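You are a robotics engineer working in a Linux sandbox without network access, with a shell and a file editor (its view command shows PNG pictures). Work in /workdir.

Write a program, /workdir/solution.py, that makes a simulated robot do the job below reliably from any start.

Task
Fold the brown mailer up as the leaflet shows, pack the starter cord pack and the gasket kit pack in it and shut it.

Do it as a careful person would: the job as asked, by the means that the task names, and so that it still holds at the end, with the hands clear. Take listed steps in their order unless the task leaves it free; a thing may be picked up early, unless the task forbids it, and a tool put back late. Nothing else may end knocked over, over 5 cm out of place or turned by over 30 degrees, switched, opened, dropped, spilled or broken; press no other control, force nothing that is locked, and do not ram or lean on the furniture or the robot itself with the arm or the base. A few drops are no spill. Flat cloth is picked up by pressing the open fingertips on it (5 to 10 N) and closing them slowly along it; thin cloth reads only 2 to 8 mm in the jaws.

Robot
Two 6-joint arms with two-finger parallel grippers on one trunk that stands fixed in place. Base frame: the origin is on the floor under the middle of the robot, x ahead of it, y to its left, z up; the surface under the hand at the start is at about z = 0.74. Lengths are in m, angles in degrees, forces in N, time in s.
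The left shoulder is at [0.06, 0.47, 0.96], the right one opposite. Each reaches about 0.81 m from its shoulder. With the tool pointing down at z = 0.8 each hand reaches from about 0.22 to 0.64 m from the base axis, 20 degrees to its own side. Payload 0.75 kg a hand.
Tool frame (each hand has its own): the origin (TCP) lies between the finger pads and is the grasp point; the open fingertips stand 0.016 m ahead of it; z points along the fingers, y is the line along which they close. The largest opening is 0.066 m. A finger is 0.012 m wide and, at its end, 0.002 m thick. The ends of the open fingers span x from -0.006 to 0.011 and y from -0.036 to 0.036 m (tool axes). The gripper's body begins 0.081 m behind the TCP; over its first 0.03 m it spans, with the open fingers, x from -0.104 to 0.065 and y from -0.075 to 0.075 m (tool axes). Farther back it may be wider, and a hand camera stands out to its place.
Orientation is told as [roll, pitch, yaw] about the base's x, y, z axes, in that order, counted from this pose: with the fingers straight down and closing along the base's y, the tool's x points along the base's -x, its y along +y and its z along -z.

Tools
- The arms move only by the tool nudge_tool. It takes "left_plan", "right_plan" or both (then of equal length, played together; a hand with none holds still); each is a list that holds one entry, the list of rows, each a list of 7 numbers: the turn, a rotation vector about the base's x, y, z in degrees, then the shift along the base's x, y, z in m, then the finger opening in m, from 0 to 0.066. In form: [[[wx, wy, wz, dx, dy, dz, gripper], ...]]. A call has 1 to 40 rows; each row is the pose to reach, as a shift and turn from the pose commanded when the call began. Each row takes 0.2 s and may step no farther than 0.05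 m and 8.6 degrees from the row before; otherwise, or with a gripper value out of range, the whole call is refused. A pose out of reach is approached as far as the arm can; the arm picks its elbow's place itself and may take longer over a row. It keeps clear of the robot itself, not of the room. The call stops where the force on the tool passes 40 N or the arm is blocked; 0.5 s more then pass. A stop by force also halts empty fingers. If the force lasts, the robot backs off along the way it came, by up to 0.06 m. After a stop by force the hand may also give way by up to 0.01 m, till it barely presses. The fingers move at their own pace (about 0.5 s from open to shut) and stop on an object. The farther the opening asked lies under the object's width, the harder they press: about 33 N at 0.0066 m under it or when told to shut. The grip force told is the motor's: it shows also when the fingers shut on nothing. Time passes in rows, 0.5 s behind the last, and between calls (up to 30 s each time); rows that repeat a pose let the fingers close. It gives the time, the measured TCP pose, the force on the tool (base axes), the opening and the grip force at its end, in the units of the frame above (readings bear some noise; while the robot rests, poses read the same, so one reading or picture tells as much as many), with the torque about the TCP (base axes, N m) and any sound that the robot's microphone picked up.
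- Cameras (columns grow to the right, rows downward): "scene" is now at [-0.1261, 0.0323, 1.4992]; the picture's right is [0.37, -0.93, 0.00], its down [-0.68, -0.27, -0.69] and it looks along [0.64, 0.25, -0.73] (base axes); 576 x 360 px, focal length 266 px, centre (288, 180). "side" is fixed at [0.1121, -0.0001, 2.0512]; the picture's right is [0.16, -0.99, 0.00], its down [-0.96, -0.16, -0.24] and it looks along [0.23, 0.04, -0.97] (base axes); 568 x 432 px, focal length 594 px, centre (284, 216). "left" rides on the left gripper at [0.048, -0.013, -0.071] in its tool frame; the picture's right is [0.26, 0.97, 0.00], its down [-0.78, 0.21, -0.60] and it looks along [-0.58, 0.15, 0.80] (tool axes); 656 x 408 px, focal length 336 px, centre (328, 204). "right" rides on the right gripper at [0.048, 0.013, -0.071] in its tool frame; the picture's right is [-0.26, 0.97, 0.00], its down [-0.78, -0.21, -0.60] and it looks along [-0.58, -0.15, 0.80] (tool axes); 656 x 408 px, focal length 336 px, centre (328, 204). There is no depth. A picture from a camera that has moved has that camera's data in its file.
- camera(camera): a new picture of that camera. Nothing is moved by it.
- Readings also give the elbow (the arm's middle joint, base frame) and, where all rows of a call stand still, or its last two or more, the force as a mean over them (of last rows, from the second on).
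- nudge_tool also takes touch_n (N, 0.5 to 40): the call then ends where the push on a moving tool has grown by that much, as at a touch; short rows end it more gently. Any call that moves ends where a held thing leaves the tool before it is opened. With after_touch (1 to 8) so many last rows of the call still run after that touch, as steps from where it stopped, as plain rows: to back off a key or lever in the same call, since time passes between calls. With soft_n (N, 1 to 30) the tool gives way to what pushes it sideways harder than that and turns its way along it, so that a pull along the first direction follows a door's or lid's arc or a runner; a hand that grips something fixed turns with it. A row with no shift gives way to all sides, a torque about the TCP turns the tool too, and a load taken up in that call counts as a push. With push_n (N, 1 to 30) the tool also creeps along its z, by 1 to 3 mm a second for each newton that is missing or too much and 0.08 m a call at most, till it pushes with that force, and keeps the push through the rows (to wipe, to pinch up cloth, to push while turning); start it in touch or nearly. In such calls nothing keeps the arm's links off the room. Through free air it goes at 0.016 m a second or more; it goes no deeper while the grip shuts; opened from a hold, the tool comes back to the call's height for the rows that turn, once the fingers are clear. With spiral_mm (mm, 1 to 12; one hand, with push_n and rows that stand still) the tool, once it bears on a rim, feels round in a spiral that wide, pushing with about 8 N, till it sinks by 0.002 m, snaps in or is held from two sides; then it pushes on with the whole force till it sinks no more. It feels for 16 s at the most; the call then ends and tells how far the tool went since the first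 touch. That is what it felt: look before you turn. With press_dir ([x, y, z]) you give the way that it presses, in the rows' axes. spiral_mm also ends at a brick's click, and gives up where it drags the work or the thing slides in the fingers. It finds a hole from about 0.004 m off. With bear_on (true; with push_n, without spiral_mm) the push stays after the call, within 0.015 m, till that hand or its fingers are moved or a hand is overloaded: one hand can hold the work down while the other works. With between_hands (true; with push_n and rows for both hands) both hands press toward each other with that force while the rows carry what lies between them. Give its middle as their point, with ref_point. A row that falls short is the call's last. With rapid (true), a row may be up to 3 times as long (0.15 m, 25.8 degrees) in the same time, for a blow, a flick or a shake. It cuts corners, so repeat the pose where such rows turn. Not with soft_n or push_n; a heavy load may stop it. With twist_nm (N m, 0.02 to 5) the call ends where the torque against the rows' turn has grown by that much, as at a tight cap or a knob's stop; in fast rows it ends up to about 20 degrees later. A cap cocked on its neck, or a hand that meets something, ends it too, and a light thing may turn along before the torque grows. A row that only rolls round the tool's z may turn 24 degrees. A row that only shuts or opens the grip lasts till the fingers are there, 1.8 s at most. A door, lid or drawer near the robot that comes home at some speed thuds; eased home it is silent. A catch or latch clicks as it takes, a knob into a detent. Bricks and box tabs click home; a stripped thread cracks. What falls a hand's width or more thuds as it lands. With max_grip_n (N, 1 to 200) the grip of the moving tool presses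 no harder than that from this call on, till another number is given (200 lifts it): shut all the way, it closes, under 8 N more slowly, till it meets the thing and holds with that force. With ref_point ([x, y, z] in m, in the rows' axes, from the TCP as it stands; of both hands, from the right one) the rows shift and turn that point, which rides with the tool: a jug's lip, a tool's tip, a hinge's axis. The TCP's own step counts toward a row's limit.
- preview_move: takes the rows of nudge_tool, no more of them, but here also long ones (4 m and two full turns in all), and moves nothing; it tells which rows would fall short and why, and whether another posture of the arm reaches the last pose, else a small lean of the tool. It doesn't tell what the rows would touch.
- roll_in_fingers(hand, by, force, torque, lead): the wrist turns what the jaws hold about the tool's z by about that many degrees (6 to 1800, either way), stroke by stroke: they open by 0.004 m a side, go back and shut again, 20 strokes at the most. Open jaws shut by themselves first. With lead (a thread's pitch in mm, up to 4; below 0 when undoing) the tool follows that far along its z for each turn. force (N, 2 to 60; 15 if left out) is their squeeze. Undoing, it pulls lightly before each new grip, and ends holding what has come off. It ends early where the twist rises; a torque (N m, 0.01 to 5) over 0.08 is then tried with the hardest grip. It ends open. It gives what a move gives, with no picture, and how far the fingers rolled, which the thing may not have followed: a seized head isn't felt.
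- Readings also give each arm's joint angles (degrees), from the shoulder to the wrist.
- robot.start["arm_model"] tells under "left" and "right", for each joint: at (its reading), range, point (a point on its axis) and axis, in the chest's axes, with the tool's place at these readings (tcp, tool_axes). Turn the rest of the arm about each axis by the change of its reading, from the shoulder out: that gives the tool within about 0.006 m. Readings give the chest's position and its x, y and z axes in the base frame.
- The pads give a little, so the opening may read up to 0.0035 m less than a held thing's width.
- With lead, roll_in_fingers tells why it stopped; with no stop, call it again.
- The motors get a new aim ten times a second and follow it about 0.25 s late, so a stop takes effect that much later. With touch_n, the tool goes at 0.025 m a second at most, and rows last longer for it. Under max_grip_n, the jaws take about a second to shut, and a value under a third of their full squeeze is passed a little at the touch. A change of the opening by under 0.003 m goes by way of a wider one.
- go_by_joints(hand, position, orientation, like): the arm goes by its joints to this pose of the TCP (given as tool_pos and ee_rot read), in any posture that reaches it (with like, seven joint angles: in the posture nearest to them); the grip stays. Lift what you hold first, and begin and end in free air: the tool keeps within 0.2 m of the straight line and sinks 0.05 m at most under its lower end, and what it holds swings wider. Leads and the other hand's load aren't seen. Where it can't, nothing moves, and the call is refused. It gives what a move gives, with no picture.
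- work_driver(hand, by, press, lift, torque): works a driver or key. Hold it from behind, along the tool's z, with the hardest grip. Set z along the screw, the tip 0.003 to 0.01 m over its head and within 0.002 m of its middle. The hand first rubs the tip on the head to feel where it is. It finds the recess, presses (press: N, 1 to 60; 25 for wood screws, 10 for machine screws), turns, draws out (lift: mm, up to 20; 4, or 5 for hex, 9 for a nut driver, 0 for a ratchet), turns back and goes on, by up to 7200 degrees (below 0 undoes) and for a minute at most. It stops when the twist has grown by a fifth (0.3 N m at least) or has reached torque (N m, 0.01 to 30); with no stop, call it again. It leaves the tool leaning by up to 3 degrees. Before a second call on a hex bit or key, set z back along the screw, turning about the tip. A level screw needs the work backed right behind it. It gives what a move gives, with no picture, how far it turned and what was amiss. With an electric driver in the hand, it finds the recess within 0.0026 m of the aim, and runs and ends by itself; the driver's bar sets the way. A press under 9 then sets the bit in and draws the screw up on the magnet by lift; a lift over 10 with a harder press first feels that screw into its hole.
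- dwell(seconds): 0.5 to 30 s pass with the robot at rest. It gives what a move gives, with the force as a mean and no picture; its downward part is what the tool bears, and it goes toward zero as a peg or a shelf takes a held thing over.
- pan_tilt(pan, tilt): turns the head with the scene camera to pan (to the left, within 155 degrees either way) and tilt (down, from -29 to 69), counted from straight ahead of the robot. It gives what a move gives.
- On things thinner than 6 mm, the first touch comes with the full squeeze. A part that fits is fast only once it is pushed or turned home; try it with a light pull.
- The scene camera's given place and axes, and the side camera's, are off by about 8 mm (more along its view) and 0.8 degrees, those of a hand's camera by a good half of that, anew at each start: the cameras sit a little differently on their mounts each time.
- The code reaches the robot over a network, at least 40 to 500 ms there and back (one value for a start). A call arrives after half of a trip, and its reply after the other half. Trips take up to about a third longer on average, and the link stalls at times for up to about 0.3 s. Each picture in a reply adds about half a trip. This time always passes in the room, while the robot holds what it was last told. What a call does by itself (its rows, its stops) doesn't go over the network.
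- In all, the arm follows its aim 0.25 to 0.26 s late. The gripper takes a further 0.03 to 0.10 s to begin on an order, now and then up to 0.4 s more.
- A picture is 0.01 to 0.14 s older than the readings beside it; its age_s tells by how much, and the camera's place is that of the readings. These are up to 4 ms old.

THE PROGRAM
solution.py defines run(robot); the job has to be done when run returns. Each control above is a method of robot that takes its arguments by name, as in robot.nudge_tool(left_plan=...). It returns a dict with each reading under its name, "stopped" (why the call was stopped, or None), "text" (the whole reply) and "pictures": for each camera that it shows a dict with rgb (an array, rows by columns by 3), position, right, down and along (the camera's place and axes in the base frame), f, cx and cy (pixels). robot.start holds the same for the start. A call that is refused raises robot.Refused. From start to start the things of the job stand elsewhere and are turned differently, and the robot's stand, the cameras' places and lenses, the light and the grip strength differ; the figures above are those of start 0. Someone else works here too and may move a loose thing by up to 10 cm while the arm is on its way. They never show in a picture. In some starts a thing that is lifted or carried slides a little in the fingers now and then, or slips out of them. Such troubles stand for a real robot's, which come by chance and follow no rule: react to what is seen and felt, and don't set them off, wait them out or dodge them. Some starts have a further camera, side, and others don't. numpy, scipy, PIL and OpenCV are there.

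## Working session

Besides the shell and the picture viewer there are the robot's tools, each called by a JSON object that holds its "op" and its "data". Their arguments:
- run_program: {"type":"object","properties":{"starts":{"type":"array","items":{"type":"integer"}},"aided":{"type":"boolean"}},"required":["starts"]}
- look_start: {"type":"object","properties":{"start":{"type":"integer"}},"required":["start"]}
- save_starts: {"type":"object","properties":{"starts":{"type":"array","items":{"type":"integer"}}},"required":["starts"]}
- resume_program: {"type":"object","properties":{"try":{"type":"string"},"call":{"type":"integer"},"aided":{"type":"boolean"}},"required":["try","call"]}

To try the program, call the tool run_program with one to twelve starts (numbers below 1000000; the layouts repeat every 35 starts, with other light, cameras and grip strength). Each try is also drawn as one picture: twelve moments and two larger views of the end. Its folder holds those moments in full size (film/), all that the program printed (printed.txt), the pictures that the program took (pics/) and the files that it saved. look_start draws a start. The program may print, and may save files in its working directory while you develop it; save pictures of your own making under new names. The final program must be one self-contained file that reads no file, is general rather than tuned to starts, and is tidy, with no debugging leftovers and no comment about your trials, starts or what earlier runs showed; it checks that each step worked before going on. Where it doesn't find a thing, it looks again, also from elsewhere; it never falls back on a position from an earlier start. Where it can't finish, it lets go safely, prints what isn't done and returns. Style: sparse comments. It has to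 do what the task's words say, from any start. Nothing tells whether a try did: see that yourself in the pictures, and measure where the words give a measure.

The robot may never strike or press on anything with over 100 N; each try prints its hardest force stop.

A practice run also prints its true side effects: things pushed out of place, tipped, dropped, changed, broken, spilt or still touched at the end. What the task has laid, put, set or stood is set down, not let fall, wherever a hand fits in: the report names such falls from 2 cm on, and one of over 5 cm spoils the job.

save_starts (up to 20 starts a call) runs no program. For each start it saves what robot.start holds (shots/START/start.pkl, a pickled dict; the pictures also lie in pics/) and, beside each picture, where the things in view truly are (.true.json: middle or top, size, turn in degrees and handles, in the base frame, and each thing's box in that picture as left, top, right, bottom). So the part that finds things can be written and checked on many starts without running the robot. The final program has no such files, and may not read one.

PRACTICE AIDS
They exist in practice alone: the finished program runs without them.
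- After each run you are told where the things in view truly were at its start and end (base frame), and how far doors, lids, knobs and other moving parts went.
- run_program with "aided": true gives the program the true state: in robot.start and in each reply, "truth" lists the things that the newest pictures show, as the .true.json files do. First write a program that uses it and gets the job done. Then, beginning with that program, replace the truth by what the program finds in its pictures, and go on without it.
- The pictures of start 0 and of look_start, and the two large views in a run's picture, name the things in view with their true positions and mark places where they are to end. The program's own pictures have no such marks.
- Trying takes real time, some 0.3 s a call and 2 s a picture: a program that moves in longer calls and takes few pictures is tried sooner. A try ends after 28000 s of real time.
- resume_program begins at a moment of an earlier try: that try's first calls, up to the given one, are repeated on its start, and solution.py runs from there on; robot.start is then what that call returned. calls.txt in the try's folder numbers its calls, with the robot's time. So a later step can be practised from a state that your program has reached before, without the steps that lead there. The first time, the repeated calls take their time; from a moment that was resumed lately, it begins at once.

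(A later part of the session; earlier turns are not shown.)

{"op": "run_program", "data": {"starts": [14002,14005,14008,14011,14014,14017,14020,14023,14026,14029,14032,14034], "aided": false}}

```text
start 14002: the program ran to its end; ended at 1011 s after 517 calls; force stops 1, the hardest at 40 N; side effects: none; picture: runs/086_start14002/film.png
truly, at the start (base frame, m): brown mailer middle [0.338, 0.032, 0.741], turned -91.0 degrees; starter cord pack middle [0.521, 0.374, 0.749], turned -152.0 degrees; brown mailer inside top [0.342, 0.032, 0.743], turned -91.0 degrees; gasket kit pack middle [0.534, -0.236, 0.749], turned 174.0 degrees; brown mailer left wall top middle [0.342, 0.191, 0.741], turned to 0.0 degrees (shut 90.0, open 0.0); brown mailer left inner wall middle [0.343, 0.226, 0.741], turned to 0.0 degrees (shut 90.0, open 0.0); brown mailer left outer wall middle [0.341, 0.157, 0.741], turned to -0.0 degrees (shut 90.0, open 0.0); brown mailer left back ear middle [0.427, 0.145, 0.741], turned to 0.0 degrees (shut 90.0, open 0.0); brown mailer left front ear middle [0.254, 0.149, 0.741], turned to -0.0 degrees (shut 90.0, open 0.0); brown mailer right front ear middle [0.249, -0.081, 0.741], turned to -0.0 degrees (shut 90.0, open 0.0); brown mailer left lid wing middle [0.515, 0.133, 0.741], turned to 0.0 degrees (shut 90.0, open 0.0); brown mailer right outer wall middle [0.335, -0.093, 0.741], turned to -0.0 degrees (shut 90.0, open 0.0); brown mailer right wall top middle [0.334, -0.128, 0.741], turned to 0.0 degrees (shut 90.0, open 0.0); brown mailer back wall middle [0.426, 0.03, 0.741], turned to -0.0 degrees (shut 90.0, open 0.0); brown mailer front wall middle [0.25, 0.034, 0.741], turned to 0.0 degrees (shut 90.0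, open 0.0); brown mailer right inner wall middle [0.334, -0.162, 0.741], turned to 0.0 degrees (shut 90.0, open 0.0)
truly, at the end (base frame, m): brown mailer middle [0.391, -0.006, 0.741], turned -90.0 degrees; starter cord pack middle [0.393, 0.028, 0.752], turned 179.0 degrees; brown mailer inside top [0.395, -0.006, 0.743], turned -90.0 degrees; gasket kit pack middle [0.394, -0.037, 0.752], turned 179.0 degrees; brown mailer right wall top middle [0.39, -0.096, 0.805], turned to 80.5 degrees (shut 90.0, open 0.0); brown mailer left wall top middle [0.391, 0.085, 0.805], turned to 79.9 degrees (shut 90.0, open 0.0); brown mailer left front ear middle [0.358, 0.085, 0.773], turned to 89.5 degrees (shut 90.0, open 0.0); brown mailer left outer wall middle [0.391, 0.088, 0.773], turned to 89.6 degrees (shut 90.0, open 0.0); brown mailer right front ear middle [0.357, -0.096, 0.773], turned to 89.5 degrees (shut 90.0, open 0.0); brown mailer right outer wall middle [0.39, -0.099, 0.773], turned to 89.6 degrees (shut 90.0, open 0.0); brown mailer left lid wing middle [0.394, 0.077, 0.779], turned to 89.0 degrees (shut 90.0, open 0.0); brown mailer right lid wing middle [0.393, -0.088, 0.779], turned to 89.0 degrees (shut 90.0, open 0.0); brown mailer left inner wall middle [0.391, 0.081, 0.775], turned to 99.4 degrees (shut 90.0, open 0.0); brown mailer right inner wall middle [0.39, -0.092, 0.775], turned to 98.8 degrees (shut 90.0, open 0.0); brown mailer left back ear middle [0.423, 0.084, 0.772], turned to 89.5 degrees (shut 90.0, open 0.0); brown mailer right back ear middle [0.422, -0.096, 0.772], turned to 89.5 degrees (shut 90.0, open 0.0)
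truly, parts that move: brown mailer left wall top turns from 90 (shut) to 0 (open) degrees: 0 at the start, 0 to 97.2 on the way, 79.9 at the end; brown mailer left inner wall turns from 90 (shut) to 0 (open) degrees: 0 at the start, 0 to 112.6 on the way, 99.4 at the end; brown mailer left outer wall turns from 90 (shut) to 0 (open) degrees: -0 at the start, -0 to 90.4 on the way, 89.6 at the end; brown mailer left back ear turns from 90 (shut) to 0 (open) degrees: 0 at the start, -22.4 to 154.7 on the way, 89.5 at the end; brown mailer left front ear turns from 90 (shut) to 0 (open) degrees: -0 at the start, -26 to 154.8 on the way, 89.5 at the end; brown mailer right front ear turns from 90 (shut) to 0 (open) degrees: -0 at the start, -19.4 to 155.1 on the way, 89.5 at the end; brown mailer left lid wing turns from 90 (shut) to 0 (open) degrees: 0 at the start, 0 to 99.2 on the way, 89 at the end; brown mailer right outer wall turns from 90 (shut) to 0 (open) degrees: -0 at the start, -0 to 90.4 on the way, 89.6 at the end
The mailer is folded, packed and shut.

start 14005: the program ran to its end; ended at 1023 s after 538 calls; force stops 1, the hardest at 40 N; side effects: none; picture: runs/086_start14005/film.png
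truly, at the start (base frame, m): brown mailer middle [0.342, 0.07, 0.741], turned -118.0 degrees; starter cord pack middle [0.516, 0.373, 0.749], turned -113.0 degrees; brown mailer inside top [0.346, 0.068, 0.743], turned -118.0 degrees; gasket kit pack middle [0.533, -0.25, 0.749], turned 72.0 degrees
truly, at the end (base frame, m): brown mailer middle [0.394, 0.008, 0.741], turned -90.0 degrees; starter cord pack middle [0.398, 0.044, 0.752], turned 180.0 degrees; brown mailer inside top [0.398, 0.008, 0.743], turned -90.0 degrees; gasket kit pack middle [0.4, -0.023, 0.752], turned 179.0 degrees; brown mailer left wall top middle [0.394, 0.099, 0.805], turned to 80.3 degrees (shut 90.0, open 0.0); brown mailer right wall top middle [0.394, -0.082, 0.805], turned to 80.3 degrees (shut 90.0, open 0.0); brown mailer left front ear middle [0.361, 0.099, 0.773], turned to 89.5 degrees (shut 90.0, open 0.0); brown mailer left outer wall middle [0.394, 0.102, 0.773], turned to 89.6 degrees (shut 90.0, open 0.0); brown mailer left lid wing middle [0.397, 0.091, 0.779], turned to 89.0 degrees (shut 90.0, open 0.0); brown mailer left inner wall middle [0.394, 0.095, 0.775], turned to 98.9 degrees (shut 90.0, open 0.0); brown mailer left back ear middle [0.426, 0.098, 0.772], turned to 89.5 degrees (shut 90.0, open 0.0); brown mailer right front ear middle [0.36, -0.082, 0.773], turned to 89.5 degrees (shut 90.0, open 0.0); brown mailer right outer wall middle [0.394, -0.085, 0.773], turned to 89.6 degrees (shut 90.0, open 0.0); brown mailer right lid wing middle [0.396, -0.074, 0.779], turned to 89.0 degrees (shut 90.0, open 0.0); brown mailer right inner wall middle [0.394, -0.078, 0.775], turned to 98.9 degrees (shut 90.0, open 0.0); brown mailer right back ear middle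 [0.425, -0.082, 0.772], turned to 89.5 degrees (shut 90.0, open 0.0)
truly, parts that move: brown mailer left front ear turns from 90 (shut) to 0 (open) degrees: -0 at the start, -25.4 to 152.7 on the way, 89.5 at the end; brown mailer left inner wall turns from 90 (shut) to 0 (open) degrees: 0 at the start, -0.1 to 111.2 on the way, 98.9 at the end; brown mailer left wall top turns from 90 (shut) to 0 (open) degrees: 0 at the start, -1.1 to 92.2 on the way, 80.3 at the end; brown mailer left outer wall turns from 90 (shut) to 0 (open) degrees: -0 at the start, -0 to 90.3 on the way, 89.6 at the end; brown mailer front wall turns from 90 (shut) to 0 (open) degrees: 0 at the start, 0 to 145.4 on the way, 86.2 at the end; brown mailer left back ear turns from 90 (shut) to 0 (open) degrees: 0 at the start, -21.3 to 157 on the way, 89.5 at the end; brown mailer back wall turns from 90 (shut) to 0 (open) degrees: -0 at the start, -0 to 145.4 on the way, 89.5 at the end; brown mailer left lid wing turns from 90 (shut) to 0 (open) degrees: 0 at the start, -0.1 to 98.5 on the way, 89 at the end
The mailer is folded, packed and shut.

start 14008: the program ran to its end; ended at 1466 s after 635 calls; force stops 1, the hardest at 40 N; side effects: none; picture: runs/086_start14008/film.png
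truly, at the start (base frame, m): brown mailer middle [0.357, 0.003, 0.741], turned -51.0 degrees; starter cord pack middle [0.529, 0.333, 0.749], turned -154.0 degrees; brown mailer inside top [0.36, 0.006, 0.743], turned -51.0 degrees; gasket kit pack middle [0.384, -0.287, 0.749], turned -1.0 degrees; brown mailer left back ear middle [0.353, 0.147, 0.741], turned to 0.0 degrees (shut 90.0, open 0.0); brown mailer left outer wall middle [0.279, 0.101, 0.741], turned to -0.0 degrees (shut 90.0, open 0.0); brown mailer left wall top middle [0.257, 0.128, 0.741], turned to 0.0 degrees (shut 90.0, open 0.0); brown mailer left inner wall middle [0.235, 0.155, 0.741], turned to 0.0 degrees (shut 90.0, open 0.0); brown mailer left lid wing middle [0.427, 0.195, 0.741], turned to 0.0 degrees (shut 90.0, open 0.0); brown mailer back wall middle [0.426, 0.058, 0.741], turned to -0.0 degrees (shut 90.0, open 0.0); brown mailer right front ear middle [0.361, -0.141, 0.741], turned to -0.0 degrees (shut 90.0, open 0.0); brown mailer left front ear middle [0.217, 0.039, 0.741], turned to -0.0 degrees (shut 90.0, open 0.0); brown mailer lid middle [0.493, 0.112, 0.741], turned to -0.0 degrees (shut 90.0, open 0.0); brown mailer front wall middle [0.288, -0.051, 0.741], turned to 0.0 degrees (shut 90.0, open 0.0); brown mailer right outer wall middle [0.435, -0.094, 0.741], turned to -0.0 degrees (shut 90.0, open 0.0); brown mailer right wall top middle [0.457, -0.121, 0.741], turned to 0.0 degrees (shut 90.0, open 0.0)
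truly, at the end (base frame, m): brown mailer middle [0.394, -0.003, 0.741], turned -86.0 degrees; starter cord pack middle [0.487, 0.396, 0.749], turned 180.0 degrees; brown mailer inside top [0.398, -0.003, 0.743], turned -86.0 degrees; gasket kit pack middle [0.529, -0.3, 0.749], turned -1.0 degrees; brown mailer left lid wing middle [0.456, 0.107, 0.859], turned to 0.0 degrees (shut 90.0, open 0.0); brown mailer right lid wing middle [0.472, -0.103, 0.859], turned to 0.4 degrees (shut 90.0, open 0.0); brown mailer left wall top middle [0.387, 0.087, 0.805], turned to 76.0 degrees (shut 90.0, open 0.0); brown mailer right inner wall middle [0.409, -0.197, 0.742], turned to -0.2 degrees (shut 90.0, open 0.0); brown mailer right wall top middle [0.406, -0.163, 0.742], turned to -0.2 degrees (shut 90.0, open 0.0); brown mailer right front ear middle [0.366, -0.096, 0.774], turned to 88.4 degrees (shut 90.0, open 0.0); brown mailer tuck flap middle [0.474, 0.003, 0.941], turned to -0.0 degrees (shut 90.0, open 0.0); brown mailer left outer wall middle [0.387, 0.09, 0.773], turned to 89.7 degrees (shut 90.0, open 0.0); brown mailer left front ear middle [0.352, 0.084, 0.774], turned to 89.5 degrees (shut 90.0, open 0.0); brown mailer left inner wall middle [0.387, 0.083, 0.775], turned to 103.2 degrees (shut 90.0, open 0.0); brown mailer left back ear middle [0.422, 0.089, 0.774], turned to 89.5 degrees (shut 90.0, open 0.0); brown mailer right back ear middle [0.436, -0.091, 0.774], turned to 89.5 degrees (shut 90.0, open 0.0)
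truly, parts that move: brown mailer left back ear turns from 90 (shut) to 0 (open) degrees: 0 at the start, -20.5 to 155.9 on the way, 89.5 at the end; brown mailer left outer wall turns from 90 (shut) to 0 (open) degrees: -0 at the start, -0 to 90.4 on the way, 89.7 at the end; brown mailer left wall top turns from 90 (shut) to 0 (open) degrees: 0 at the start, -0.4 to 87.4 on the way, 76 at the end; brown mailer left inner wall turns from 90 (shut) to 0 (open) degrees: 0 at the start, 0 to 111.4 on the way, 103.2 at the end; brown mailer left lid wing turns from 90 (shut) to 0 (open) degrees: 0 at the start, 0 to 0.1 on the way, 0 at the end; brown mailer back wall turns from 90 (shut) to 0 (open) degrees: -0 at the start, -0 to 143.5 on the way, 83.2 at the end; brown mailer right front ear turns from 90 (shut) to 0 (open) degrees: -0 at the start, -24.2 to 151.9 on the way, 88.4 at the end; brown mailer left front ear turns from 90 (shut) to 0 (open) degrees: -0 at the start, -17.6 to 152.9 on the way, 89.5 at the end
Stopped: the side doesn't stay in. Not done: roll the left side, roll the right side, pack the starter cord, pack the gasket kit, crease the tuck flap, shut the lid.

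start 14011: the program ran to its end; ended at 1110 s after 532 calls; force stops 0; side effects: none; picture: runs/086_start14011/film.png
truly, at the start (base frame, m): brown mailer middle [0.375, 0.127, 0.741], turned -129.0 degrees; starter cord pack middle [0.435, 0.475, 0.749], turned 180.0 degrees; brown mailer inside top [0.378, 0.124, 0.743], turned -129.0 degrees; gasket kit pack middle [0.459, -0.275, 0.749], turned -50.0 degrees; brown mailer left front ear middle [0.381, 0.27, 0.741], turned to -0.0 degrees (shut 90.0, open 0.0); brown mailer left wall top middle [0.477, 0.25, 0.741], turned to 0.0 degrees (shut 90.0, open 0.0); brown mailer right back ear middle [0.37, -0.017, 0.741], turned to 0.0 degrees (shut 90.0, open 0.0); brown mailer left outer wall middle [0.454, 0.223, 0.741], turned to -0.0 degrees (shut 90.0, open 0.0); brown mailer left inner wall middle [0.498, 0.277, 0.741], turned to 0.0 degrees (shut 90.0, open 0.0); brown mailer right lid wing middle [0.444, -0.066, 0.741], turned to 0.0 degrees (shut 90.0, open 0.0); brown mailer right wall top middle [0.274, 0.003, 0.741], turned to 0.0 degrees (shut 90.0, open 0.0); brown mailer right outer wall middle [0.296, 0.03, 0.741], turned to -0.0 degrees (shut 90.0, open 0.0); brown mailer right inner wall middle [0.252, -0.024, 0.741], turned to 0.0 degrees (shut 90.0, open 0.0); brown mailer left back ear middle [0.515, 0.161, 0.741], turned to 0.0 degrees (shut 90.0, open 0.0); brown mailer front wall middle [0.307, 0.182, 0.741], turned to 0.0 degrees (shut 90.0, open 0.0); brown mailer back wall middle [0.444, 0.071, 0.741], turned to -0.0 degrees (shut 90.0, open 0.0)
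truly, at the end (base frame, m): brown mailer middle [0.397, 0.0, 0.741], turned -89.0 degrees; gasket kit pack middle [0.403, -0.031, 0.752], turned 0.0 degrees; brown mailer left wall top middle [0.395, 0.091, 0.805], turned to 79.9 degrees (shut 90.0, open 0.0); brown mailer right wall top middle [0.398, -0.09, 0.805], turned to 80.1 degrees (shut 90.0, open 0.0); brown mailer left front ear middle [0.361, 0.09, 0.773], turned to 89.5 degrees (shut 90.0, open 0.0); brown mailer right front ear middle [0.364, -0.09, 0.773], turned to 89.5 degrees (shut 90.0, open 0.0); brown mailer left outer wall middle [0.395, 0.094, 0.773], turned to 89.6 degrees (shut 90.0, open 0.0); brown mailer right outer wall middle [0.398, -0.093, 0.773], turned to 89.6 degrees (shut 90.0, open 0.0); brown mailer left lid wing middle [0.396, 0.083, 0.779], turned to 89.0 degrees (shut 90.0, open 0.0); brown mailer left inner wall middle [0.395, 0.087, 0.775], turned to 99.3 degrees (shut 90.0, open 0.0); brown mailer right lid wing middle [0.399, -0.082, 0.779], turned to 89.1 degrees (shut 90.0, open 0.0); brown mailer right inner wall middle [0.398, -0.086, 0.775], turned to 99.1 degrees (shut 90.0, open 0.0); brown mailer left back ear middle [0.426, 0.091, 0.771], turned to 89.5 degrees (shut 90.0, open 0.0); brown mailer right back ear middle [0.429, -0.089, 0.771], turned to 89.5 degrees (shut 90.0, open 0.0); brown mailer lid middle [0.397, 0.0, 0.802], turned to 91.4 degrees (shut 90.0, open 0.0); brown mailer front wall middle [0.338, -0.001, 0.773], turned to 85.6 degrees (shut 90.0, open 0.0)
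truly, parts that move: brown mailer left front ear turns from 90 (shut) to 0 (open) degrees: -0 at the start, -25.3 to 152 on the way, 89.5 at the end; brown mailer left wall top turns from 90 (shut) to 0 (open) degrees: 0 at the start, -1.1 to 97.2 on the way, 79.9 at the end; brown mailer right back ear turns from 90 (shut) to 0 (open) degrees: 0 at the start, -24.5 to 153 on the way, 89.5 at the end; brown mailer left outer wall turns from 90 (shut) to 0 (open) degrees: -0 at the start, -0 to 90.1 on the way, 89.6 at the end; brown mailer left inner wall turns from 90 (shut) to 0 (open) degrees: 0 at the start, -0.1 to 110.6 on the way, 99.3 at the end; brown mailer right lid wing turns from 90 (shut) to 0 (open) degrees: 0 at the start, -1.4 to 107 on the way, 89.1 at the end; brown mailer right wall top turns from 90 (shut) to 0 (open) degrees: 0 at the start, 0 to 94.8 on the way, 80.1 at the end; brown mailer right outer wall turns from 90 (shut) to 0 (open) degrees: -0 at the start, -0 to 90.4 on the way, 89.6 at the end
The mailer is folded, packed and shut.

start 14014: the program ran to its end; ended at 1069 s after 509 calls; force stops 0; side effects: none; picture: runs/086_start14014/film.png
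truly, at the start (base frame, m): brown mailer middle [0.347, 0.136, 0.741], turned -59.0 degrees; starter cord pack middle [0.473, 0.421, 0.749], turned 56.0 degrees; brown mailer inside top [0.35, 0.138, 0.743], turned -59.0 degrees; gasket kit pack middle [0.374, -0.292, 0.749], turned 172.0 degrees; brown mailer left lid wing middle [0.444, 0.316, 0.741], turned to 0.0 degrees (shut 90.0, open 0.0); brown mailer left back ear middle [0.363, 0.279, 0.741], turned to 0.0 degrees (shut 90.0, open 0.0); brown mailer right front ear middle [0.331, -0.007, 0.741], turned to -0.0 degrees (shut 90.0, open 0.0); brown mailer lid middle [0.497, 0.225, 0.741], turned to -0.0 degrees (shut 90.0, open 0.0); brown mailer right wall top middle [0.428, -0.002, 0.741], turned to 0.0 degrees (shut 90.0, open 0.0); brown mailer right inner wall middle [0.445, -0.031, 0.741], turned to 0.0 degrees (shut 90.0, open 0.0); brown mailer right outer wall middle [0.41, 0.028, 0.741], turned to -0.0 degrees (shut 90.0, open 0.0); brown mailer tuck flap middle [0.568, 0.267, 0.741], turned to -0.0 degrees (shut 90.0, open 0.0); brown mailer back wall middle [0.423, 0.181, 0.741], turned to -0.0 degrees (shut 90.0, open 0.0); brown mailer left wall top middle [0.266, 0.274, 0.741], turned to 0.0 degrees (shut 90.0, open 0.0); brown mailer left outer wall middle [0.283, 0.244, 0.741], turned to -0.0 degrees (shut 90.0, open 0.0); brown mailer left inner wall middle [0.248, 0.303, 0.741], turned to 0.0 degrees (shut 90.0, open 0.0)
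truly, at the end (base frame, m): brown mailer middle [0.393, 0.006, 0.741], turned -90.0 degrees; starter cord pack middle [0.395, 0.041, 0.752], turned 0.0 degrees; brown mailer inside top [0.397, 0.006, 0.743], turned -90.0 degrees; gasket kit pack middle [0.398, -0.025, 0.752], turned 179.0 degrees; brown mailer left wall top middle [0.392, 0.097, 0.805], turned to 80.1 degrees (shut 90.0, open 0.0); brown mailer right wall top middle [0.393, -0.084, 0.805], turned to 80.9 degrees (shut 90.0, open 0.0); brown mailer left front ear middle [0.359, 0.096, 0.773], turned to 89.5 degrees (shut 90.0, open 0.0); brown mailer left outer wall middle [0.392, 0.1, 0.773], turned to 89.6 degrees (shut 90.0, open 0.0); brown mailer left lid wing middle [0.395, 0.089, 0.779], turned to 89.0 degrees (shut 90.0, open 0.0); brown mailer left inner wall middle [0.392, 0.093, 0.775], turned to 99.1 degrees (shut 90.0, open 0.0); brown mailer left back ear middle [0.424, 0.097, 0.772], turned to 89.5 degrees (shut 90.0, open 0.0); brown mailer right front ear middle [0.359, -0.084, 0.773], turned to 89.5 degrees (shut 90.0, open 0.0); brown mailer right outer wall middle [0.393, -0.087, 0.773], turned to 89.6 degrees (shut 90.0, open 0.0); brown mailer right lid wing middle [0.395, -0.076, 0.779], turned to 89.0 degrees (shut 90.0, open 0.0); brown mailer right inner wall middle [0.393, -0.08, 0.775], turned to 98.4 degrees (shut 90.0, open 0.0); brown mailer right back ear middle [0.424, -0.084, 0.772], turned to 89.5 degrees (shut 90.0, open 0.0)
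truly, parts that move: brown mailer left lid wing turns from 90 (shut) to 0 (open) degrees: 0 at the start, -0.2 to 97.1 on the way, 89 at the end; brown mailer left back ear turns from 90 (shut) to 0 (open) degrees: 0 at the start, -24.8 to 153.9 on the way, 89.5 at the end; brown mailer right front ear turns from 90 (shut) to 0 (open) degrees: -0 at the start, -25.8 to 151.5 on the way, 89.5 at the end; brown mailer lid turns from 90 (shut) to 0 (open) degrees: -0 at the start, -1.4 to 92.6 on the way, 92.6 at the end; brown mailer right wall top turns from 90 (shut) to 0 (open) degrees: 0 at the start, -0.1 to 97.5 on the way, 80.9 at the end; brown mailer right inner wall turns from 90 (shut) to 0 (open) degrees: 0 at the start, -0.1 to 105.5 on the way, 98.4 at the end; brown mailer right outer wall turns from 90 (shut) to 0 (open) degrees: -0 at the start, -0 to 90.1 on the way, 89.6 at the end; brown mailer tuck flap turns from 90 (shut) to 0 (open) degrees: -0 at the start, -0.3 to 104 on the way, 86.7 at the end
The mailer is folded, packed and shut.

start 14017: the program ran to its end; ended at 1148 s after 544 calls; force stops 0; side effects: none; picture: runs/086_start14017/film.png
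truly, at the start (base frame, m): brown mailer middle [0.292, -0.048, 0.741], turned -87.0 degrees; starter cord pack middle [0.353, 0.34, 0.749], turned 175.0 degrees; brown mailer inside top [0.296, -0.047, 0.743], turned -87.0 degrees; gasket kit pack middle [0.443, -0.236, 0.749], turned -179.0 degrees; brown mailer right back ear middle [0.385, -0.158, 0.741], turned to 0.0 degrees (shut 90.0, open 0.0); brown mailer right outer wall middle [0.299, -0.172, 0.741], turned to -0.0 degrees (shut 90.0, open 0.0); brown mailer right wall top middle [0.301, -0.207, 0.741], turned to 0.0 degrees (shut 90.0, open 0.0); brown mailer right inner wall middle [0.303, -0.241, 0.741], turned to 0.0 degrees (shut 90.0, open 0.0); brown mailer right lid wing middle [0.473, -0.143, 0.741], turned to 0.0 degrees (shut 90.0, open 0.0); brown mailer back wall middle [0.38, -0.043, 0.741], turned to -0.0 degrees (shut 90.0, open 0.0); brown mailer right front ear middle [0.212, -0.167, 0.741], turned to -0.0 degrees (shut 90.0, open 0.0); brown mailer lid middle [0.466, -0.038, 0.741], turned to -0.0 degrees (shut 90.0, open 0.0); brown mailer left wall top middle [0.283, 0.112, 0.741], turned to 0.0 degrees (shut 90.0, open 0.0); brown mailer left inner wall middle [0.281, 0.146, 0.741], turned to 0.0 degrees (shut 90.0, open 0.0); brown mailer left back ear middle [0.372, 0.072, 0.741], turned to 0.0 degrees (shut 90.0, open 0.0); brown mailer left outer wall middle [0.285, 0.077, 0.741], turned to -0.0 degrees (shut 90.0, open 0.0)
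truly, at the end (base frame, m): brown mailer middle [0.393, 0.008, 0.741], turned -92.0 degrees; starter cord pack middle [0.394, 0.04, 0.752], turned 179.0 degrees; brown mailer inside top [0.397, 0.008, 0.743], turned -92.0 degrees; gasket kit pack middle [0.397, -0.025, 0.752], turned 178.0 degrees; brown mailer left wall top middle [0.396, 0.098, 0.805], turned to 80.9 degrees (shut 90.0, open 0.0); brown mailer right wall top middle [0.389, -0.082, 0.805], turned to 79.9 degrees (shut 90.0, open 0.0); brown mailer left front ear middle [0.363, 0.099, 0.773], turned to 89.5 degrees (shut 90.0, open 0.0); brown mailer left outer wall middle [0.396, 0.101, 0.773], turned to 89.6 degrees (shut 90.0, open 0.0); brown mailer left lid wing middle [0.399, 0.09, 0.779], turned to 89.0 degrees (shut 90.0, open 0.0); brown mailer left inner wall middle [0.396, 0.094, 0.775], turned to 98.3 degrees (shut 90.0, open 0.0); brown mailer right outer wall middle [0.389, -0.085, 0.773], turned to 89.6 degrees (shut 90.0, open 0.0); brown mailer right front ear middle [0.356, -0.081, 0.773], turned to 89.5 degrees (shut 90.0, open 0.0); brown mailer left back ear middle [0.428, 0.097, 0.772], turned to 89.5 degrees (shut 90.0, open 0.0); brown mailer right lid wing middle [0.393, -0.074, 0.779], turned to 89.0 degrees (shut 90.0, open 0.0); brown mailer right inner wall middle [0.389, -0.078, 0.775], turned to 99.3 degrees (shut 90.0, open 0.0); brown mailer right back ear middle [0.421, -0.083, 0.772], turned to 89.5 degrees (shut 90.0, open 0.0)
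truly, parts that move: brown mailer right back ear turns from 90 (shut) to 0 (open) degrees: 0 at the start, -19 to 154.3 on the way, 89.5 at the end; brown mailer right outer wall turns from 90 (shut) to 0 (open) degrees: -0 at the start, -0 to 90.3 on the way, 89.6 at the end; brown mailer right wall top turns from 90 (shut) to 0 (open) degrees: 0 at the start, -1.2 to 95.9 on the way, 79.9 at the end; brown mailer right inner wall turns from 90 (shut) to 0 (open) degrees: 0 at the start, -0.1 to 110.7 on the way, 99.3 at the end; brown mailer right lid wing turns from 90 (shut) to 0 (open) degrees: 0 at the start, 0 to 100.7 on the way, 89 at the end; brown mailer back wall turns from 90 (shut) to 0 (open) degrees: -0 at the start, -0 to 144.6 on the way, 89.1 at the end; brown mailer right front ear turns from 90 (shut) to 0 (open) degrees: -0 at the start, -25.5 to 150.7 on the way, 89.5 at the end; brown mailer lid turns from 90 (shut) to 0 (open) degrees: -0 at the start, -0.8 to 93.4 on the way, 93.3 at the end
The mailer is folded, packed and shut.

start 14020: the program ran to its end; ended at 1123 s after 568 calls; force stops 1, the hardest at 40 N; side effects: none; picture: runs/086_start14020/film.png
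truly, at the start (base frame, m): brown mailer middle [0.335, 0.236, 0.741], turned -112.0 degrees; starter cord pack middle [0.507, 0.418, 0.749], turned -91.0 degrees; brown mailer inside top [0.338, 0.234, 0.743], turned -112.0 degrees; gasket kit pack middle [0.328, -0.175, 0.749], turned 166.0 degrees; brown mailer right inner wall middle [0.263, 0.056, 0.741], turned to 0.0 degrees (shut 90.0, open 0.0); brown mailer right wall top middle [0.275, 0.087, 0.741], turned to 0.0 degrees (shut 90.0, open 0.0); brown mailer right outer wall middle [0.288, 0.12, 0.741], turned to -0.0 degrees (shut 90.0, open 0.0); brown mailer right back ear middle [0.373, 0.097, 0.741], turned to 0.0 degrees (shut 90.0, open 0.0); brown mailer right front ear middle [0.212, 0.161, 0.741], turned to -0.0 degrees (shut 90.0, open 0.0); brown mailer right lid wing middle [0.458, 0.073, 0.741], turned to 0.0 degrees (shut 90.0, open 0.0); brown mailer left front ear middle [0.297, 0.375, 0.741], turned to -0.0 degrees (shut 90.0, open 0.0); brown mailer left inner wall middle [0.407, 0.416, 0.741], turned to 0.0 degrees (shut 90.0, open 0.0); brown mailer left wall top middle [0.394, 0.384, 0.741], turned to 0.0 degrees (shut 90.0, open 0.0); brown mailer left outer wall middle [0.381, 0.352, 0.741], turned to -0.0 degrees (shut 90.0, open 0.0); brown mailer back wall middle [0.417, 0.203, 0.741], turned to -0.0 degrees (shut 90.0, open 0.0); brown mailer left back ear middle [0.458, 0.31, 0.741], turned to 0.0 degrees (shut 90.0, open 0.0)
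truly, at the end (base frame, m): brown mailer middle [0.393, 0.009, 0.741], turned -87.0 degrees; starter cord pack middle [0.391, 0.042, 0.752], turned -177.0 degrees; gasket kit pack middle [0.4, -0.021, 0.752], turned -177.0 degrees; brown mailer left wall top middle [0.388, 0.099, 0.805], turned to 79.0 degrees (shut 90.0, open 0.0); brown mailer right wall top middle [0.398, -0.081, 0.805], turned to 79.9 degrees (shut 90.0, open 0.0); brown mailer left outer wall middle [0.388, 0.102, 0.773], turned to 89.7 degrees (shut 90.0, open 0.0); brown mailer left front ear middle [0.356, 0.097, 0.772], turned to 89.5 degrees (shut 90.0, open 0.0); brown mailer left lid wing middle [0.389, 0.091, 0.779], turned to 89.1 degrees (shut 90.0, open 0.0); brown mailer left inner wall middle [0.388, 0.095, 0.775], turned to 100.3 degrees (shut 90.0, open 0.0); brown mailer left back ear middle [0.419, 0.101, 0.771], turned to 89.5 degrees (shut 90.0, open 0.0); brown mailer right front ear middle [0.366, -0.083, 0.772], turned to 89.5 degrees (shut 90.0, open 0.0); brown mailer right outer wall middle [0.398, -0.084, 0.773], turned to 89.6 degrees (shut 90.0, open 0.0); brown mailer right lid wing middle [0.398, -0.073, 0.779], turned to 89.0 degrees (shut 90.0, open 0.0); brown mailer right inner wall middle [0.398, -0.077, 0.775], turned to 99.3 degrees (shut 90.0, open 0.0); brown mailer right back ear middle [0.429, -0.079, 0.771], turned to 89.5 degrees (shut 90.0, open 0.0); brown mailer lid middle [0.393, 0.009, 0.802], turned to 91.3 degrees (shut 90.0, open 0.0)
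truly, parts that move: brown mailer right inner wall turns from 90 (shut) to 0 (open) degrees: 0 at the start, -0.1 to 110.6 on the way, 99.3 at the end; brown mailer right wall top turns from 90 (shut) to 0 (open) degrees: 0 at the start, -1.6 to 95.6 on the way, 79.9 at the end; brown mailer right outer wall turns from 90 (shut) to 0 (open) degrees: -0 at the start, -0.1 to 90.4 on the way, 89.6 at the end; brown mailer right back ear turns from 90 (shut) to 0 (open) degrees: 0 at the start, -25 to 155.9 on the way, 89.5 at the end; brown mailer right front ear turns from 90 (shut) to 0 (open) degrees: -0 at the start, -19.6 to 150.6 on the way, 89.5 at the end; brown mailer right lid wing turns from 90 (shut) to 0 (open) degrees: 0 at the start, -0.2 to 98 on the way, 89 at the end; brown mailer left front ear turns from 90 (shut) to 0 (open) degrees: -0 at the start, -25.8 to 150.6 on the way, 89.5 at the end; brown mailer left inner wall turns from 90 (shut) to 0 (open) degrees: 0 at the start, 0 to 111.9 on the way, 100.3 at the end
Trying again: the left hand was stopped
The mailer is folded, packed and shut.

start 14023: the program ran to its end; ended at 1032 s after 516 calls; force stops 0; side effects: none; picture: runs/086_start14023/film.png
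truly, at the start (base frame, m): brown mailer middle [0.366, 0.088, 0.741], turned -110.0 degrees; starter cord pack middle [0.311, 0.389, 0.749], turned -178.0 degrees; brown mailer inside top [0.37, 0.087, 0.743], turned -110.0 degrees; gasket kit pack middle [0.499, -0.178, 0.749], turned 3.0 degrees; brown mailer right outer wall middle [0.322, -0.029, 0.741], turned to -0.0 degrees (shut 90.0, open 0.0); brown mailer right wall top middle [0.31, -0.062, 0.741], turned to 0.0 degrees (shut 90.0, open 0.0); brown mailer right front ear middle [0.245, 0.011, 0.741], turned to -0.0 degrees (shut 90.0, open 0.0); brown mailer right inner wall middle [0.298, -0.094, 0.741], turned to 0.0 degrees (shut 90.0, open 0.0); brown mailer right back ear middle [0.407, -0.05, 0.741], turned to 0.0 degrees (shut 90.0, open 0.0); brown mailer left front ear middle [0.325, 0.226, 0.741], turned to -0.0 degrees (shut 90.0, open 0.0); brown mailer front wall middle [0.284, 0.119, 0.741], turned to 0.0 degrees (shut 90.0, open 0.0); brown mailer left outer wall middle [0.41, 0.205, 0.741], turned to -0.0 degrees (shut 90.0, open 0.0); brown mailer left wall top middle [0.422, 0.238, 0.741], turned to 0.0 degrees (shut 90.0, open 0.0); brown mailer left inner wall middle [0.434, 0.27, 0.741], turned to 0.0 degrees (shut 90.0, open 0.0); brown mailer back wall middle [0.449, 0.057, 0.741], turned to -0.0 degrees (shut 90.0, open 0.0); brown mailer left back ear middle [0.487, 0.166, 0.741], turned to 0.0 degrees (shut 90.0, open 0.0)
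truly, at the end (base frame, m): brown mailer middle [0.392, 0.003, 0.741], turned -90.0 degrees; starter cord pack middle [0.396, 0.037, 0.752], turned -180.0 degrees; gasket kit pack middle [0.396, -0.028, 0.752], turned -1.0 degrees; brown mailer left wall top middle [0.392, 0.094, 0.805], turned to 79.6 degrees (shut 90.0, open 0.0); brown mailer right wall top middle [0.392, -0.087, 0.805], turned to 80.4 degrees (shut 90.0, open 0.0); brown mailer left front ear middle [0.358, 0.094, 0.773], turned to 89.5 degrees (shut 90.0, open 0.0); brown mailer left outer wall middle [0.392, 0.097, 0.773], turned to 89.6 degrees (shut 90.0, open 0.0); brown mailer left lid wing middle [0.396, 0.086, 0.779], turned to 89.0 degrees (shut 90.0, open 0.0); brown mailer left inner wall middle [0.392, 0.09, 0.775], turned to 99.7 degrees (shut 90.0, open 0.0); brown mailer right front ear middle [0.358, -0.087, 0.773], turned to 89.5 degrees (shut 90.0, open 0.0); brown mailer right outer wall middle [0.392, -0.09, 0.773], turned to 89.6 degrees (shut 90.0, open 0.0); brown mailer right lid wing middle [0.395, -0.079, 0.779], turned to 89.0 degrees (shut 90.0, open 0.0); brown mailer right inner wall middle [0.392, -0.083, 0.775], turned to 98.9 degrees (shut 90.0, open 0.0); brown mailer left back ear middle [0.424, 0.093, 0.772], turned to 89.5 degrees (shut 90.0, open 0.0); brown mailer right back ear middle [0.424, -0.087, 0.772], turned to 89.5 degrees (shut 90.0, open 0.0); brown mailer lid middle [0.395, 0.003, 0.802], turned to 93.9 degrees (shut 90.0, open 0.0)
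truly, parts that move: brown mailer right outer wall turns from 90 (shut) to 0 (open) degrees: -0 at the start, -0 to 90.4 on the way, 89.6 at the end; brown mailer right wall top turns from 90 (shut) to 0 (open) degrees: 0 at the start, 0 to 96.4 on the way, 80.4 at the end; brown mailer right front ear turns from 90 (shut) to 0 (open) degrees: -0 at the start, -19.3 to 153.4 on the way, 89.5 at the end; brown mailer right inner wall turns from 90 (shut) to 0 (open) degrees: 0 at the start, 0 to 109.8 on the way, 98.9 at the end; brown mailer right back ear turns from 90 (shut) to 0 (open) degrees: 0 at the start, -24.1 to 153.9 on the way, 89.5 at the end; brown mailer left front ear turns from 90 (shut) to 0 (open) degrees: -0 at the start, -25.2 to 152.6 on the way, 89.5 at the end; brown mailer front wall turns from 90 (shut) to 0 (open) degrees: 0 at the start, 0 to 145 on the way, 86 at the end; brown mailer left outer wall turns from 90 (shut) to 0 (open) degrees: -0 at the start, -0 to 90.3 on the way, 89.6 at the end
The mailer is folded, packed and shut.

start 14026: the program ran to its end; ended at 1267 s after 557 calls; force stops 2, the hardest at 40 N; side effects: none; picture: runs/086_start14026/film.png
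truly, at the start (base frame, m): brown mailer middle [0.355, 0.064, 0.741], turned -57.0 degrees; starter cord pack middle [0.414, 0.405, 0.749], turned -93.0 degrees; brown mailer inside top [0.358, 0.067, 0.743], turned -57.0 degrees; gasket kit pack middle [0.484, -0.224, 0.749], turned 150.0 degrees; brown mailer left lid wing middle [0.444, 0.248, 0.741], turned to 0.0 degrees (shut 90.0, open 0.0); brown mailer left back ear middle [0.365, 0.208, 0.741], turned to 0.0 degrees (shut 90.0, open 0.0); brown mailer left wall top middle [0.268, 0.199, 0.741], turned to 0.0 degrees (shut 90.0, open 0.0); brown mailer left inner wall middle [0.249, 0.227, 0.741], turned to 0.0 degrees (shut 90.0, open 0.0); brown mailer left outer wall middle [0.287, 0.169, 0.741], turned to -0.0 degrees (shut 90.0, open 0.0); brown mailer lid middle [0.501, 0.16, 0.741], turned to -0.0 degrees (shut 90.0, open 0.0); brown mailer back wall middle [0.429, 0.113, 0.741], turned to -0.0 degrees (shut 90.0, open 0.0); brown mailer tuck flap middle [0.571, 0.205, 0.741], turned to -0.0 degrees (shut 90.0, open 0.0); brown mailer right front ear middle [0.345, -0.079, 0.741], turned to -0.0 degrees (shut 90.0, open 0.0); brown mailer front wall middle [0.281, 0.017, 0.741], turned to 0.0 degrees (shut 90.0, open 0.0); brown mailer left front ear middle [0.22, 0.114, 0.741], turned to -0.0 degrees (shut 90.0, open 0.0); brown mailer right outer wall middle [0.423, -0.04, 0.741], turned to -0.0 degrees (shut 90.0, open 0.0)
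truly, at the end (base frame, m): brown mailer middle [0.385, 0.006, 0.741], turned -92.0 degrees; starter cord pack middle [0.393, 0.038, 0.752], turned 178.0 degrees; gasket kit pack middle [0.391, -0.027, 0.752], turned 178.0 degrees; brown mailer left wall top middle [0.387, 0.096, 0.805], turned to 80.1 degrees (shut 90.0, open 0.0); brown mailer right wall top middle [0.382, -0.084, 0.805], turned to 79.8 degrees (shut 90.0, open 0.0); brown mailer left front ear middle [0.354, 0.097, 0.773], turned to 89.5 degrees (shut 90.0, open 0.0); brown mailer left outer wall middle [0.388, 0.099, 0.773], turned to 89.6 degrees (shut 90.0, open 0.0); brown mailer left lid wing middle [0.391, 0.088, 0.779], turned to 89.0 degrees (shut 90.0, open 0.0); brown mailer left inner wall middle [0.387, 0.092, 0.775], turned to 99.2 degrees (shut 90.0, open 0.0); brown mailer right outer wall middle [0.382, -0.088, 0.773], turned to 89.6 degrees (shut 90.0, open 0.0); brown mailer right front ear middle [0.348, -0.083, 0.773], turned to 89.5 degrees (shut 90.0, open 0.0); brown mailer right lid wing middle [0.386, -0.077, 0.779], turned to 89.0 degrees (shut 90.0, open 0.0); brown mailer right inner wall middle [0.382, -0.081, 0.775], turned to 99.4 degrees (shut 90.0, open 0.0); brown mailer left back ear middle [0.42, 0.095, 0.772], turned to 89.5 degrees (shut 90.0, open 0.0); brown mailer right back ear middle [0.414, -0.085, 0.772], turned to 89.5 degrees (shut 90.0, open 0.0); brown mailer lid middle [0.388, 0.006, 0.802], turned to 93.7 degrees (shut 90.0, open 0.0)
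truly, parts that move: brown mailer left lid wing turns from 90 (shut) to 0 (open) degrees: 0 at the start, -0.3 to 99 on the way, 89 at the end; brown mailer left back ear turns from 90 (shut) to 0 (open) degrees: 0 at the start, -25.6 to 154.2 on the way, 89.5 at the end; brown mailer left wall top turns from 90 (shut) to 0 (open) degrees: 0 at the start, -1.4 to 95 on the way, 80.1 at the end; brown mailer left inner wall turns from 90 (shut) to 0 (open) degrees: 0 at the start, -0.1 to 109.9 on the way, 99.2 at the end; brown mailer left outer wall turns from 90 (shut) to 0 (open) degrees: -0 at the start, -0 to 90.4 on the way, 89.6 at the end; brown mailer lid turns from 90 (shut) to 0 (open) degrees: -0 at the start, -0.8 to 93.7 on the way, 93.7 at the end; brown mailer back wall turns from 90 (shut) to 0 (open) degrees: -0 at the start, -0 to 145.6 on the way, 88.7 at the end; brown mailer tuck flap turns from 90 (shut) to 0 (open) degrees: -0 at the start, -0 to 104.4 on the way, 85.5 at the end
Trying again: the right hand was stopped
Trying again: the left hand was stopped
The mailer is folded, packed and shut.

start 14029: the program ran to its end; ended at 1049 s after 557 calls; force stops 0; side effects: none; picture: runs/086_start14029/film.png
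truly, at the start (base frame, m): brown mailer middle [0.279, 0.045, 0.741], turned -104.0 degrees; starter cord pack middle [0.445, 0.342, 0.749], turned 156.0 degrees; brown mailer inside top [0.283, 0.044, 0.743], turned -104.0 degrees; gasket kit pack middle [0.416, -0.168, 0.749], turned 0.0 degrees; brown mailer right back ear middle [0.335, -0.087, 0.741], turned to 0.0 degrees (shut 90.0, open 0.0); brown mailer back wall middle [0.364, 0.024, 0.741], turned to -0.0 degrees (shut 90.0, open 0.0); brown mailer right lid wing middle [0.423, -0.099, 0.741], turned to 0.0 degrees (shut 90.0, open 0.0); brown mailer right outer wall middle [0.248, -0.076, 0.741], turned to -0.0 degrees (shut 90.0, open 0.0); brown mailer lid middle [0.448, 0.003, 0.741], turned to -0.0 degrees (shut 90.0, open 0.0); brown mailer right wall top middle [0.24, -0.11, 0.741], turned to 0.0 degrees (shut 90.0, open 0.0); brown mailer right inner wall middle [0.232, -0.143, 0.741], turned to 0.0 degrees (shut 90.0, open 0.0); brown mailer tuck flap middle [0.528, -0.017, 0.741], turned to -0.0 degrees (shut 90.0, open 0.0); brown mailer left back ear middle [0.391, 0.136, 0.741], turned to 0.0 degrees (shut 90.0, open 0.0); brown mailer front wall middle [0.194, 0.066, 0.741], turned to 0.0 degrees (shut 90.0, open 0.0); brown mailer left lid wing middle [0.474, 0.105, 0.741], turned to 0.0 degrees (shut 90.0, open 0.0); brown mailer left inner wall middle [0.326, 0.234, 0.741], turned to 0.0 degrees (shut 90.0, open 0.0)
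truly, at the end (base frame, m): brown mailer middle [0.383, 0.003, 0.741], turned -94.0 degrees; starter cord pack middle [0.385, 0.033, 0.752], turned -4.0 degrees; brown mailer inside top [0.387, 0.002, 0.743], turned -94.0 degrees; gasket kit pack middle [0.385, -0.029, 0.752], turned -4.0 degrees; brown mailer right wall top middle [0.377, -0.087, 0.805], turned to 79.8 degrees (shut 90.0, open 0.0); brown mailer left wall top middle [0.388, 0.093, 0.805], turned to 80.4 degrees (shut 90.0, open 0.0); brown mailer right outer wall middle [0.377, -0.091, 0.773], turned to 89.6 degrees (shut 90.0, open 0.0); brown mailer left front ear middle [0.355, 0.095, 0.773], turned to 89.5 degrees (shut 90.0, open 0.0); brown mailer left outer wall middle [0.389, 0.096, 0.773], turned to 89.6 degrees (shut 90.0, open 0.0); brown mailer right front ear middle [0.343, -0.085, 0.773], turned to 89.5 degrees (shut 90.0, open 0.0); brown mailer right lid wing middle [0.381, -0.08, 0.779], turned to 89.0 degrees (shut 90.0, open 0.0); brown mailer right inner wall middle [0.377, -0.084, 0.775], turned to 99.4 degrees (shut 90.0, open 0.0); brown mailer left lid wing middle [0.392, 0.085, 0.779], turned to 89.0 degrees (shut 90.0, open 0.0); brown mailer left inner wall middle [0.388, 0.089, 0.775], turned to 98.9 degrees (shut 90.0, open 0.0); brown mailer right back ear middle [0.409, -0.089, 0.772], turned to 89.5 degrees (shut 90.0, open 0.0); brown mailer left back ear middle [0.421, 0.09, 0.772], turned to 89.5 degrees (shut 90.0, open 0.0)
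truly, parts that move: brown mailer right back ear turns from 90 (shut) to 0 (open) degrees: 0 at the start, -25.7 to 155.8 on the way, 89.5 at the end; brown mailer back wall turns from 90 (shut) to 0 (open) degrees: -0 at the start, -0.1 to 145.8 on the way, 88.6 at the end; brown mailer right lid wing turns from 90 (shut) to 0 (open) degrees: 0 at the start, 0 to 96.5 on the way, 89 at the end; brown mailer right outer wall turns from 90 (shut) to 0 (open) degrees: -0 at the start, -0 to 90.4 on the way, 89.6 at the end; brown mailer lid turns from 90 (shut) to 0 (open) degrees: -0 at the start, -0.8 to 93.9 on the way, 93.8 at the end; brown mailer right wall top turns from 90 (shut) to 0 (open) degrees: 0 at the start, -1.3 to 97.4 on the way, 79.8 at the end; brown mailer right inner wall turns from 90 (shut) to 0 (open) degrees: 0 at the start, -0.1 to 110.3 on the way, 99.4 at the end; brown mailer tuck flap turns from 90 (shut) to 0 (open) degrees: -0 at the start, -0 to 104.5 on the way, 85.4 at the end
Trying again: the left hand was stopped
The mailer is folded, packed and shut.

start 14032: the program ran to its end; ended at 1095 s after 562 calls; force stops 1, the hardest at 40 N; side effects: none; picture: runs/086_start14032/film.png
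truly, at the start (base frame, m): brown mailer middle [0.381, -0.068, 0.741], turned -107.0 degrees; starter cord pack middle [0.585, 0.338, 0.749], turned -153.0 degrees; brown mailer inside top [0.385, -0.069, 0.743], turned -107.0 degrees; gasket kit pack middle [0.435, -0.305, 0.749], turned 108.0 degrees; brown mailer left front ear middle [0.331, 0.068, 0.741], turned to -0.0 degrees (shut 90.0, open 0.0); brown mailer left wall top middle [0.427, 0.086, 0.741], turned to 0.0 degrees (shut 90.0, open 0.0); brown mailer left outer wall middle [0.417, 0.052, 0.741], turned to -0.0 degrees (shut 90.0, open 0.0); brown mailer left inner wall middle [0.437, 0.118, 0.741], turned to 0.0 degrees (shut 90.0, open 0.0); brown mailer front wall middle [0.297, -0.042, 0.741], turned to 0.0 degrees (shut 90.0, open 0.0); brown mailer left back ear middle [0.497, 0.018, 0.741], turned to 0.0 degrees (shut 90.0, open 0.0); brown mailer right outer wall middle [0.345, -0.187, 0.741], turned to -0.0 degrees (shut 90.0, open 0.0); brown mailer right front ear middle [0.265, -0.153, 0.741], turned to -0.0 degrees (shut 90.0, open 0.0); brown mailer right wall top middle [0.335, -0.221, 0.741], turned to 0.0 degrees (shut 90.0, open 0.0); brown mailer right inner wall middle [0.325, -0.253, 0.741], turned to 0.0 degrees (shut 90.0, open 0.0); brown mailer back wall middle [0.465, -0.093, 0.741], turned to -0.0 degrees (shut 90.0, open 0.0); brown mailer right back ear middle [0.431, -0.203, 0.741], turned to 0.0 degrees (shut 90.0, open 0.0)
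truly, at the end (base frame, m): brown mailer middle [0.398, -0.002, 0.741], turned -92.0 degrees; starter cord pack middle [0.403, 0.031, 0.752], turned 177.0 degrees; brown mailer inside top [0.402, -0.002, 0.743], turned -92.0 degrees; gasket kit pack middle [0.403, -0.033, 0.752], turned 178.0 degrees; brown mailer right wall top middle [0.395, -0.092, 0.805], turned to 79.1 degrees (shut 90.0, open 0.0); brown mailer left wall top middle [0.4, 0.089, 0.805], turned to 79.2 degrees (shut 90.0, open 0.0); brown mailer right front ear middle [0.361, -0.091, 0.774], turned to 89.5 degrees (shut 90.0, open 0.0); brown mailer right outer wall middle [0.395, -0.095, 0.773], turned to 89.6 degrees (shut 90.0, open 0.0); brown mailer right lid wing middle [0.4, -0.084, 0.779], turned to 89.0 degrees (shut 90.0, open 0.0); brown mailer right inner wall middle [0.395, -0.088, 0.775], turned to 100.1 degrees (shut 90.0, open 0.0); brown mailer left front ear middle [0.367, 0.09, 0.774], turned to 89.5 degrees (shut 90.0, open 0.0); brown mailer left outer wall middle [0.401, 0.092, 0.773], turned to 89.6 degrees (shut 90.0, open 0.0); brown mailer left inner wall middle [0.4, 0.085, 0.775], turned to 100.1 degrees (shut 90.0, open 0.0); brown mailer left lid wing middle [0.405, 0.081, 0.779], turned to 89.0 degrees (shut 90.0, open 0.0); brown mailer left back ear middle [0.433, 0.088, 0.772], turned to 89.5 degrees (shut 90.0, open 0.0); brown mailer lid middle [0.401, -0.002, 0.802], turned to 94.3 degrees (shut 90.0, open 0.0)
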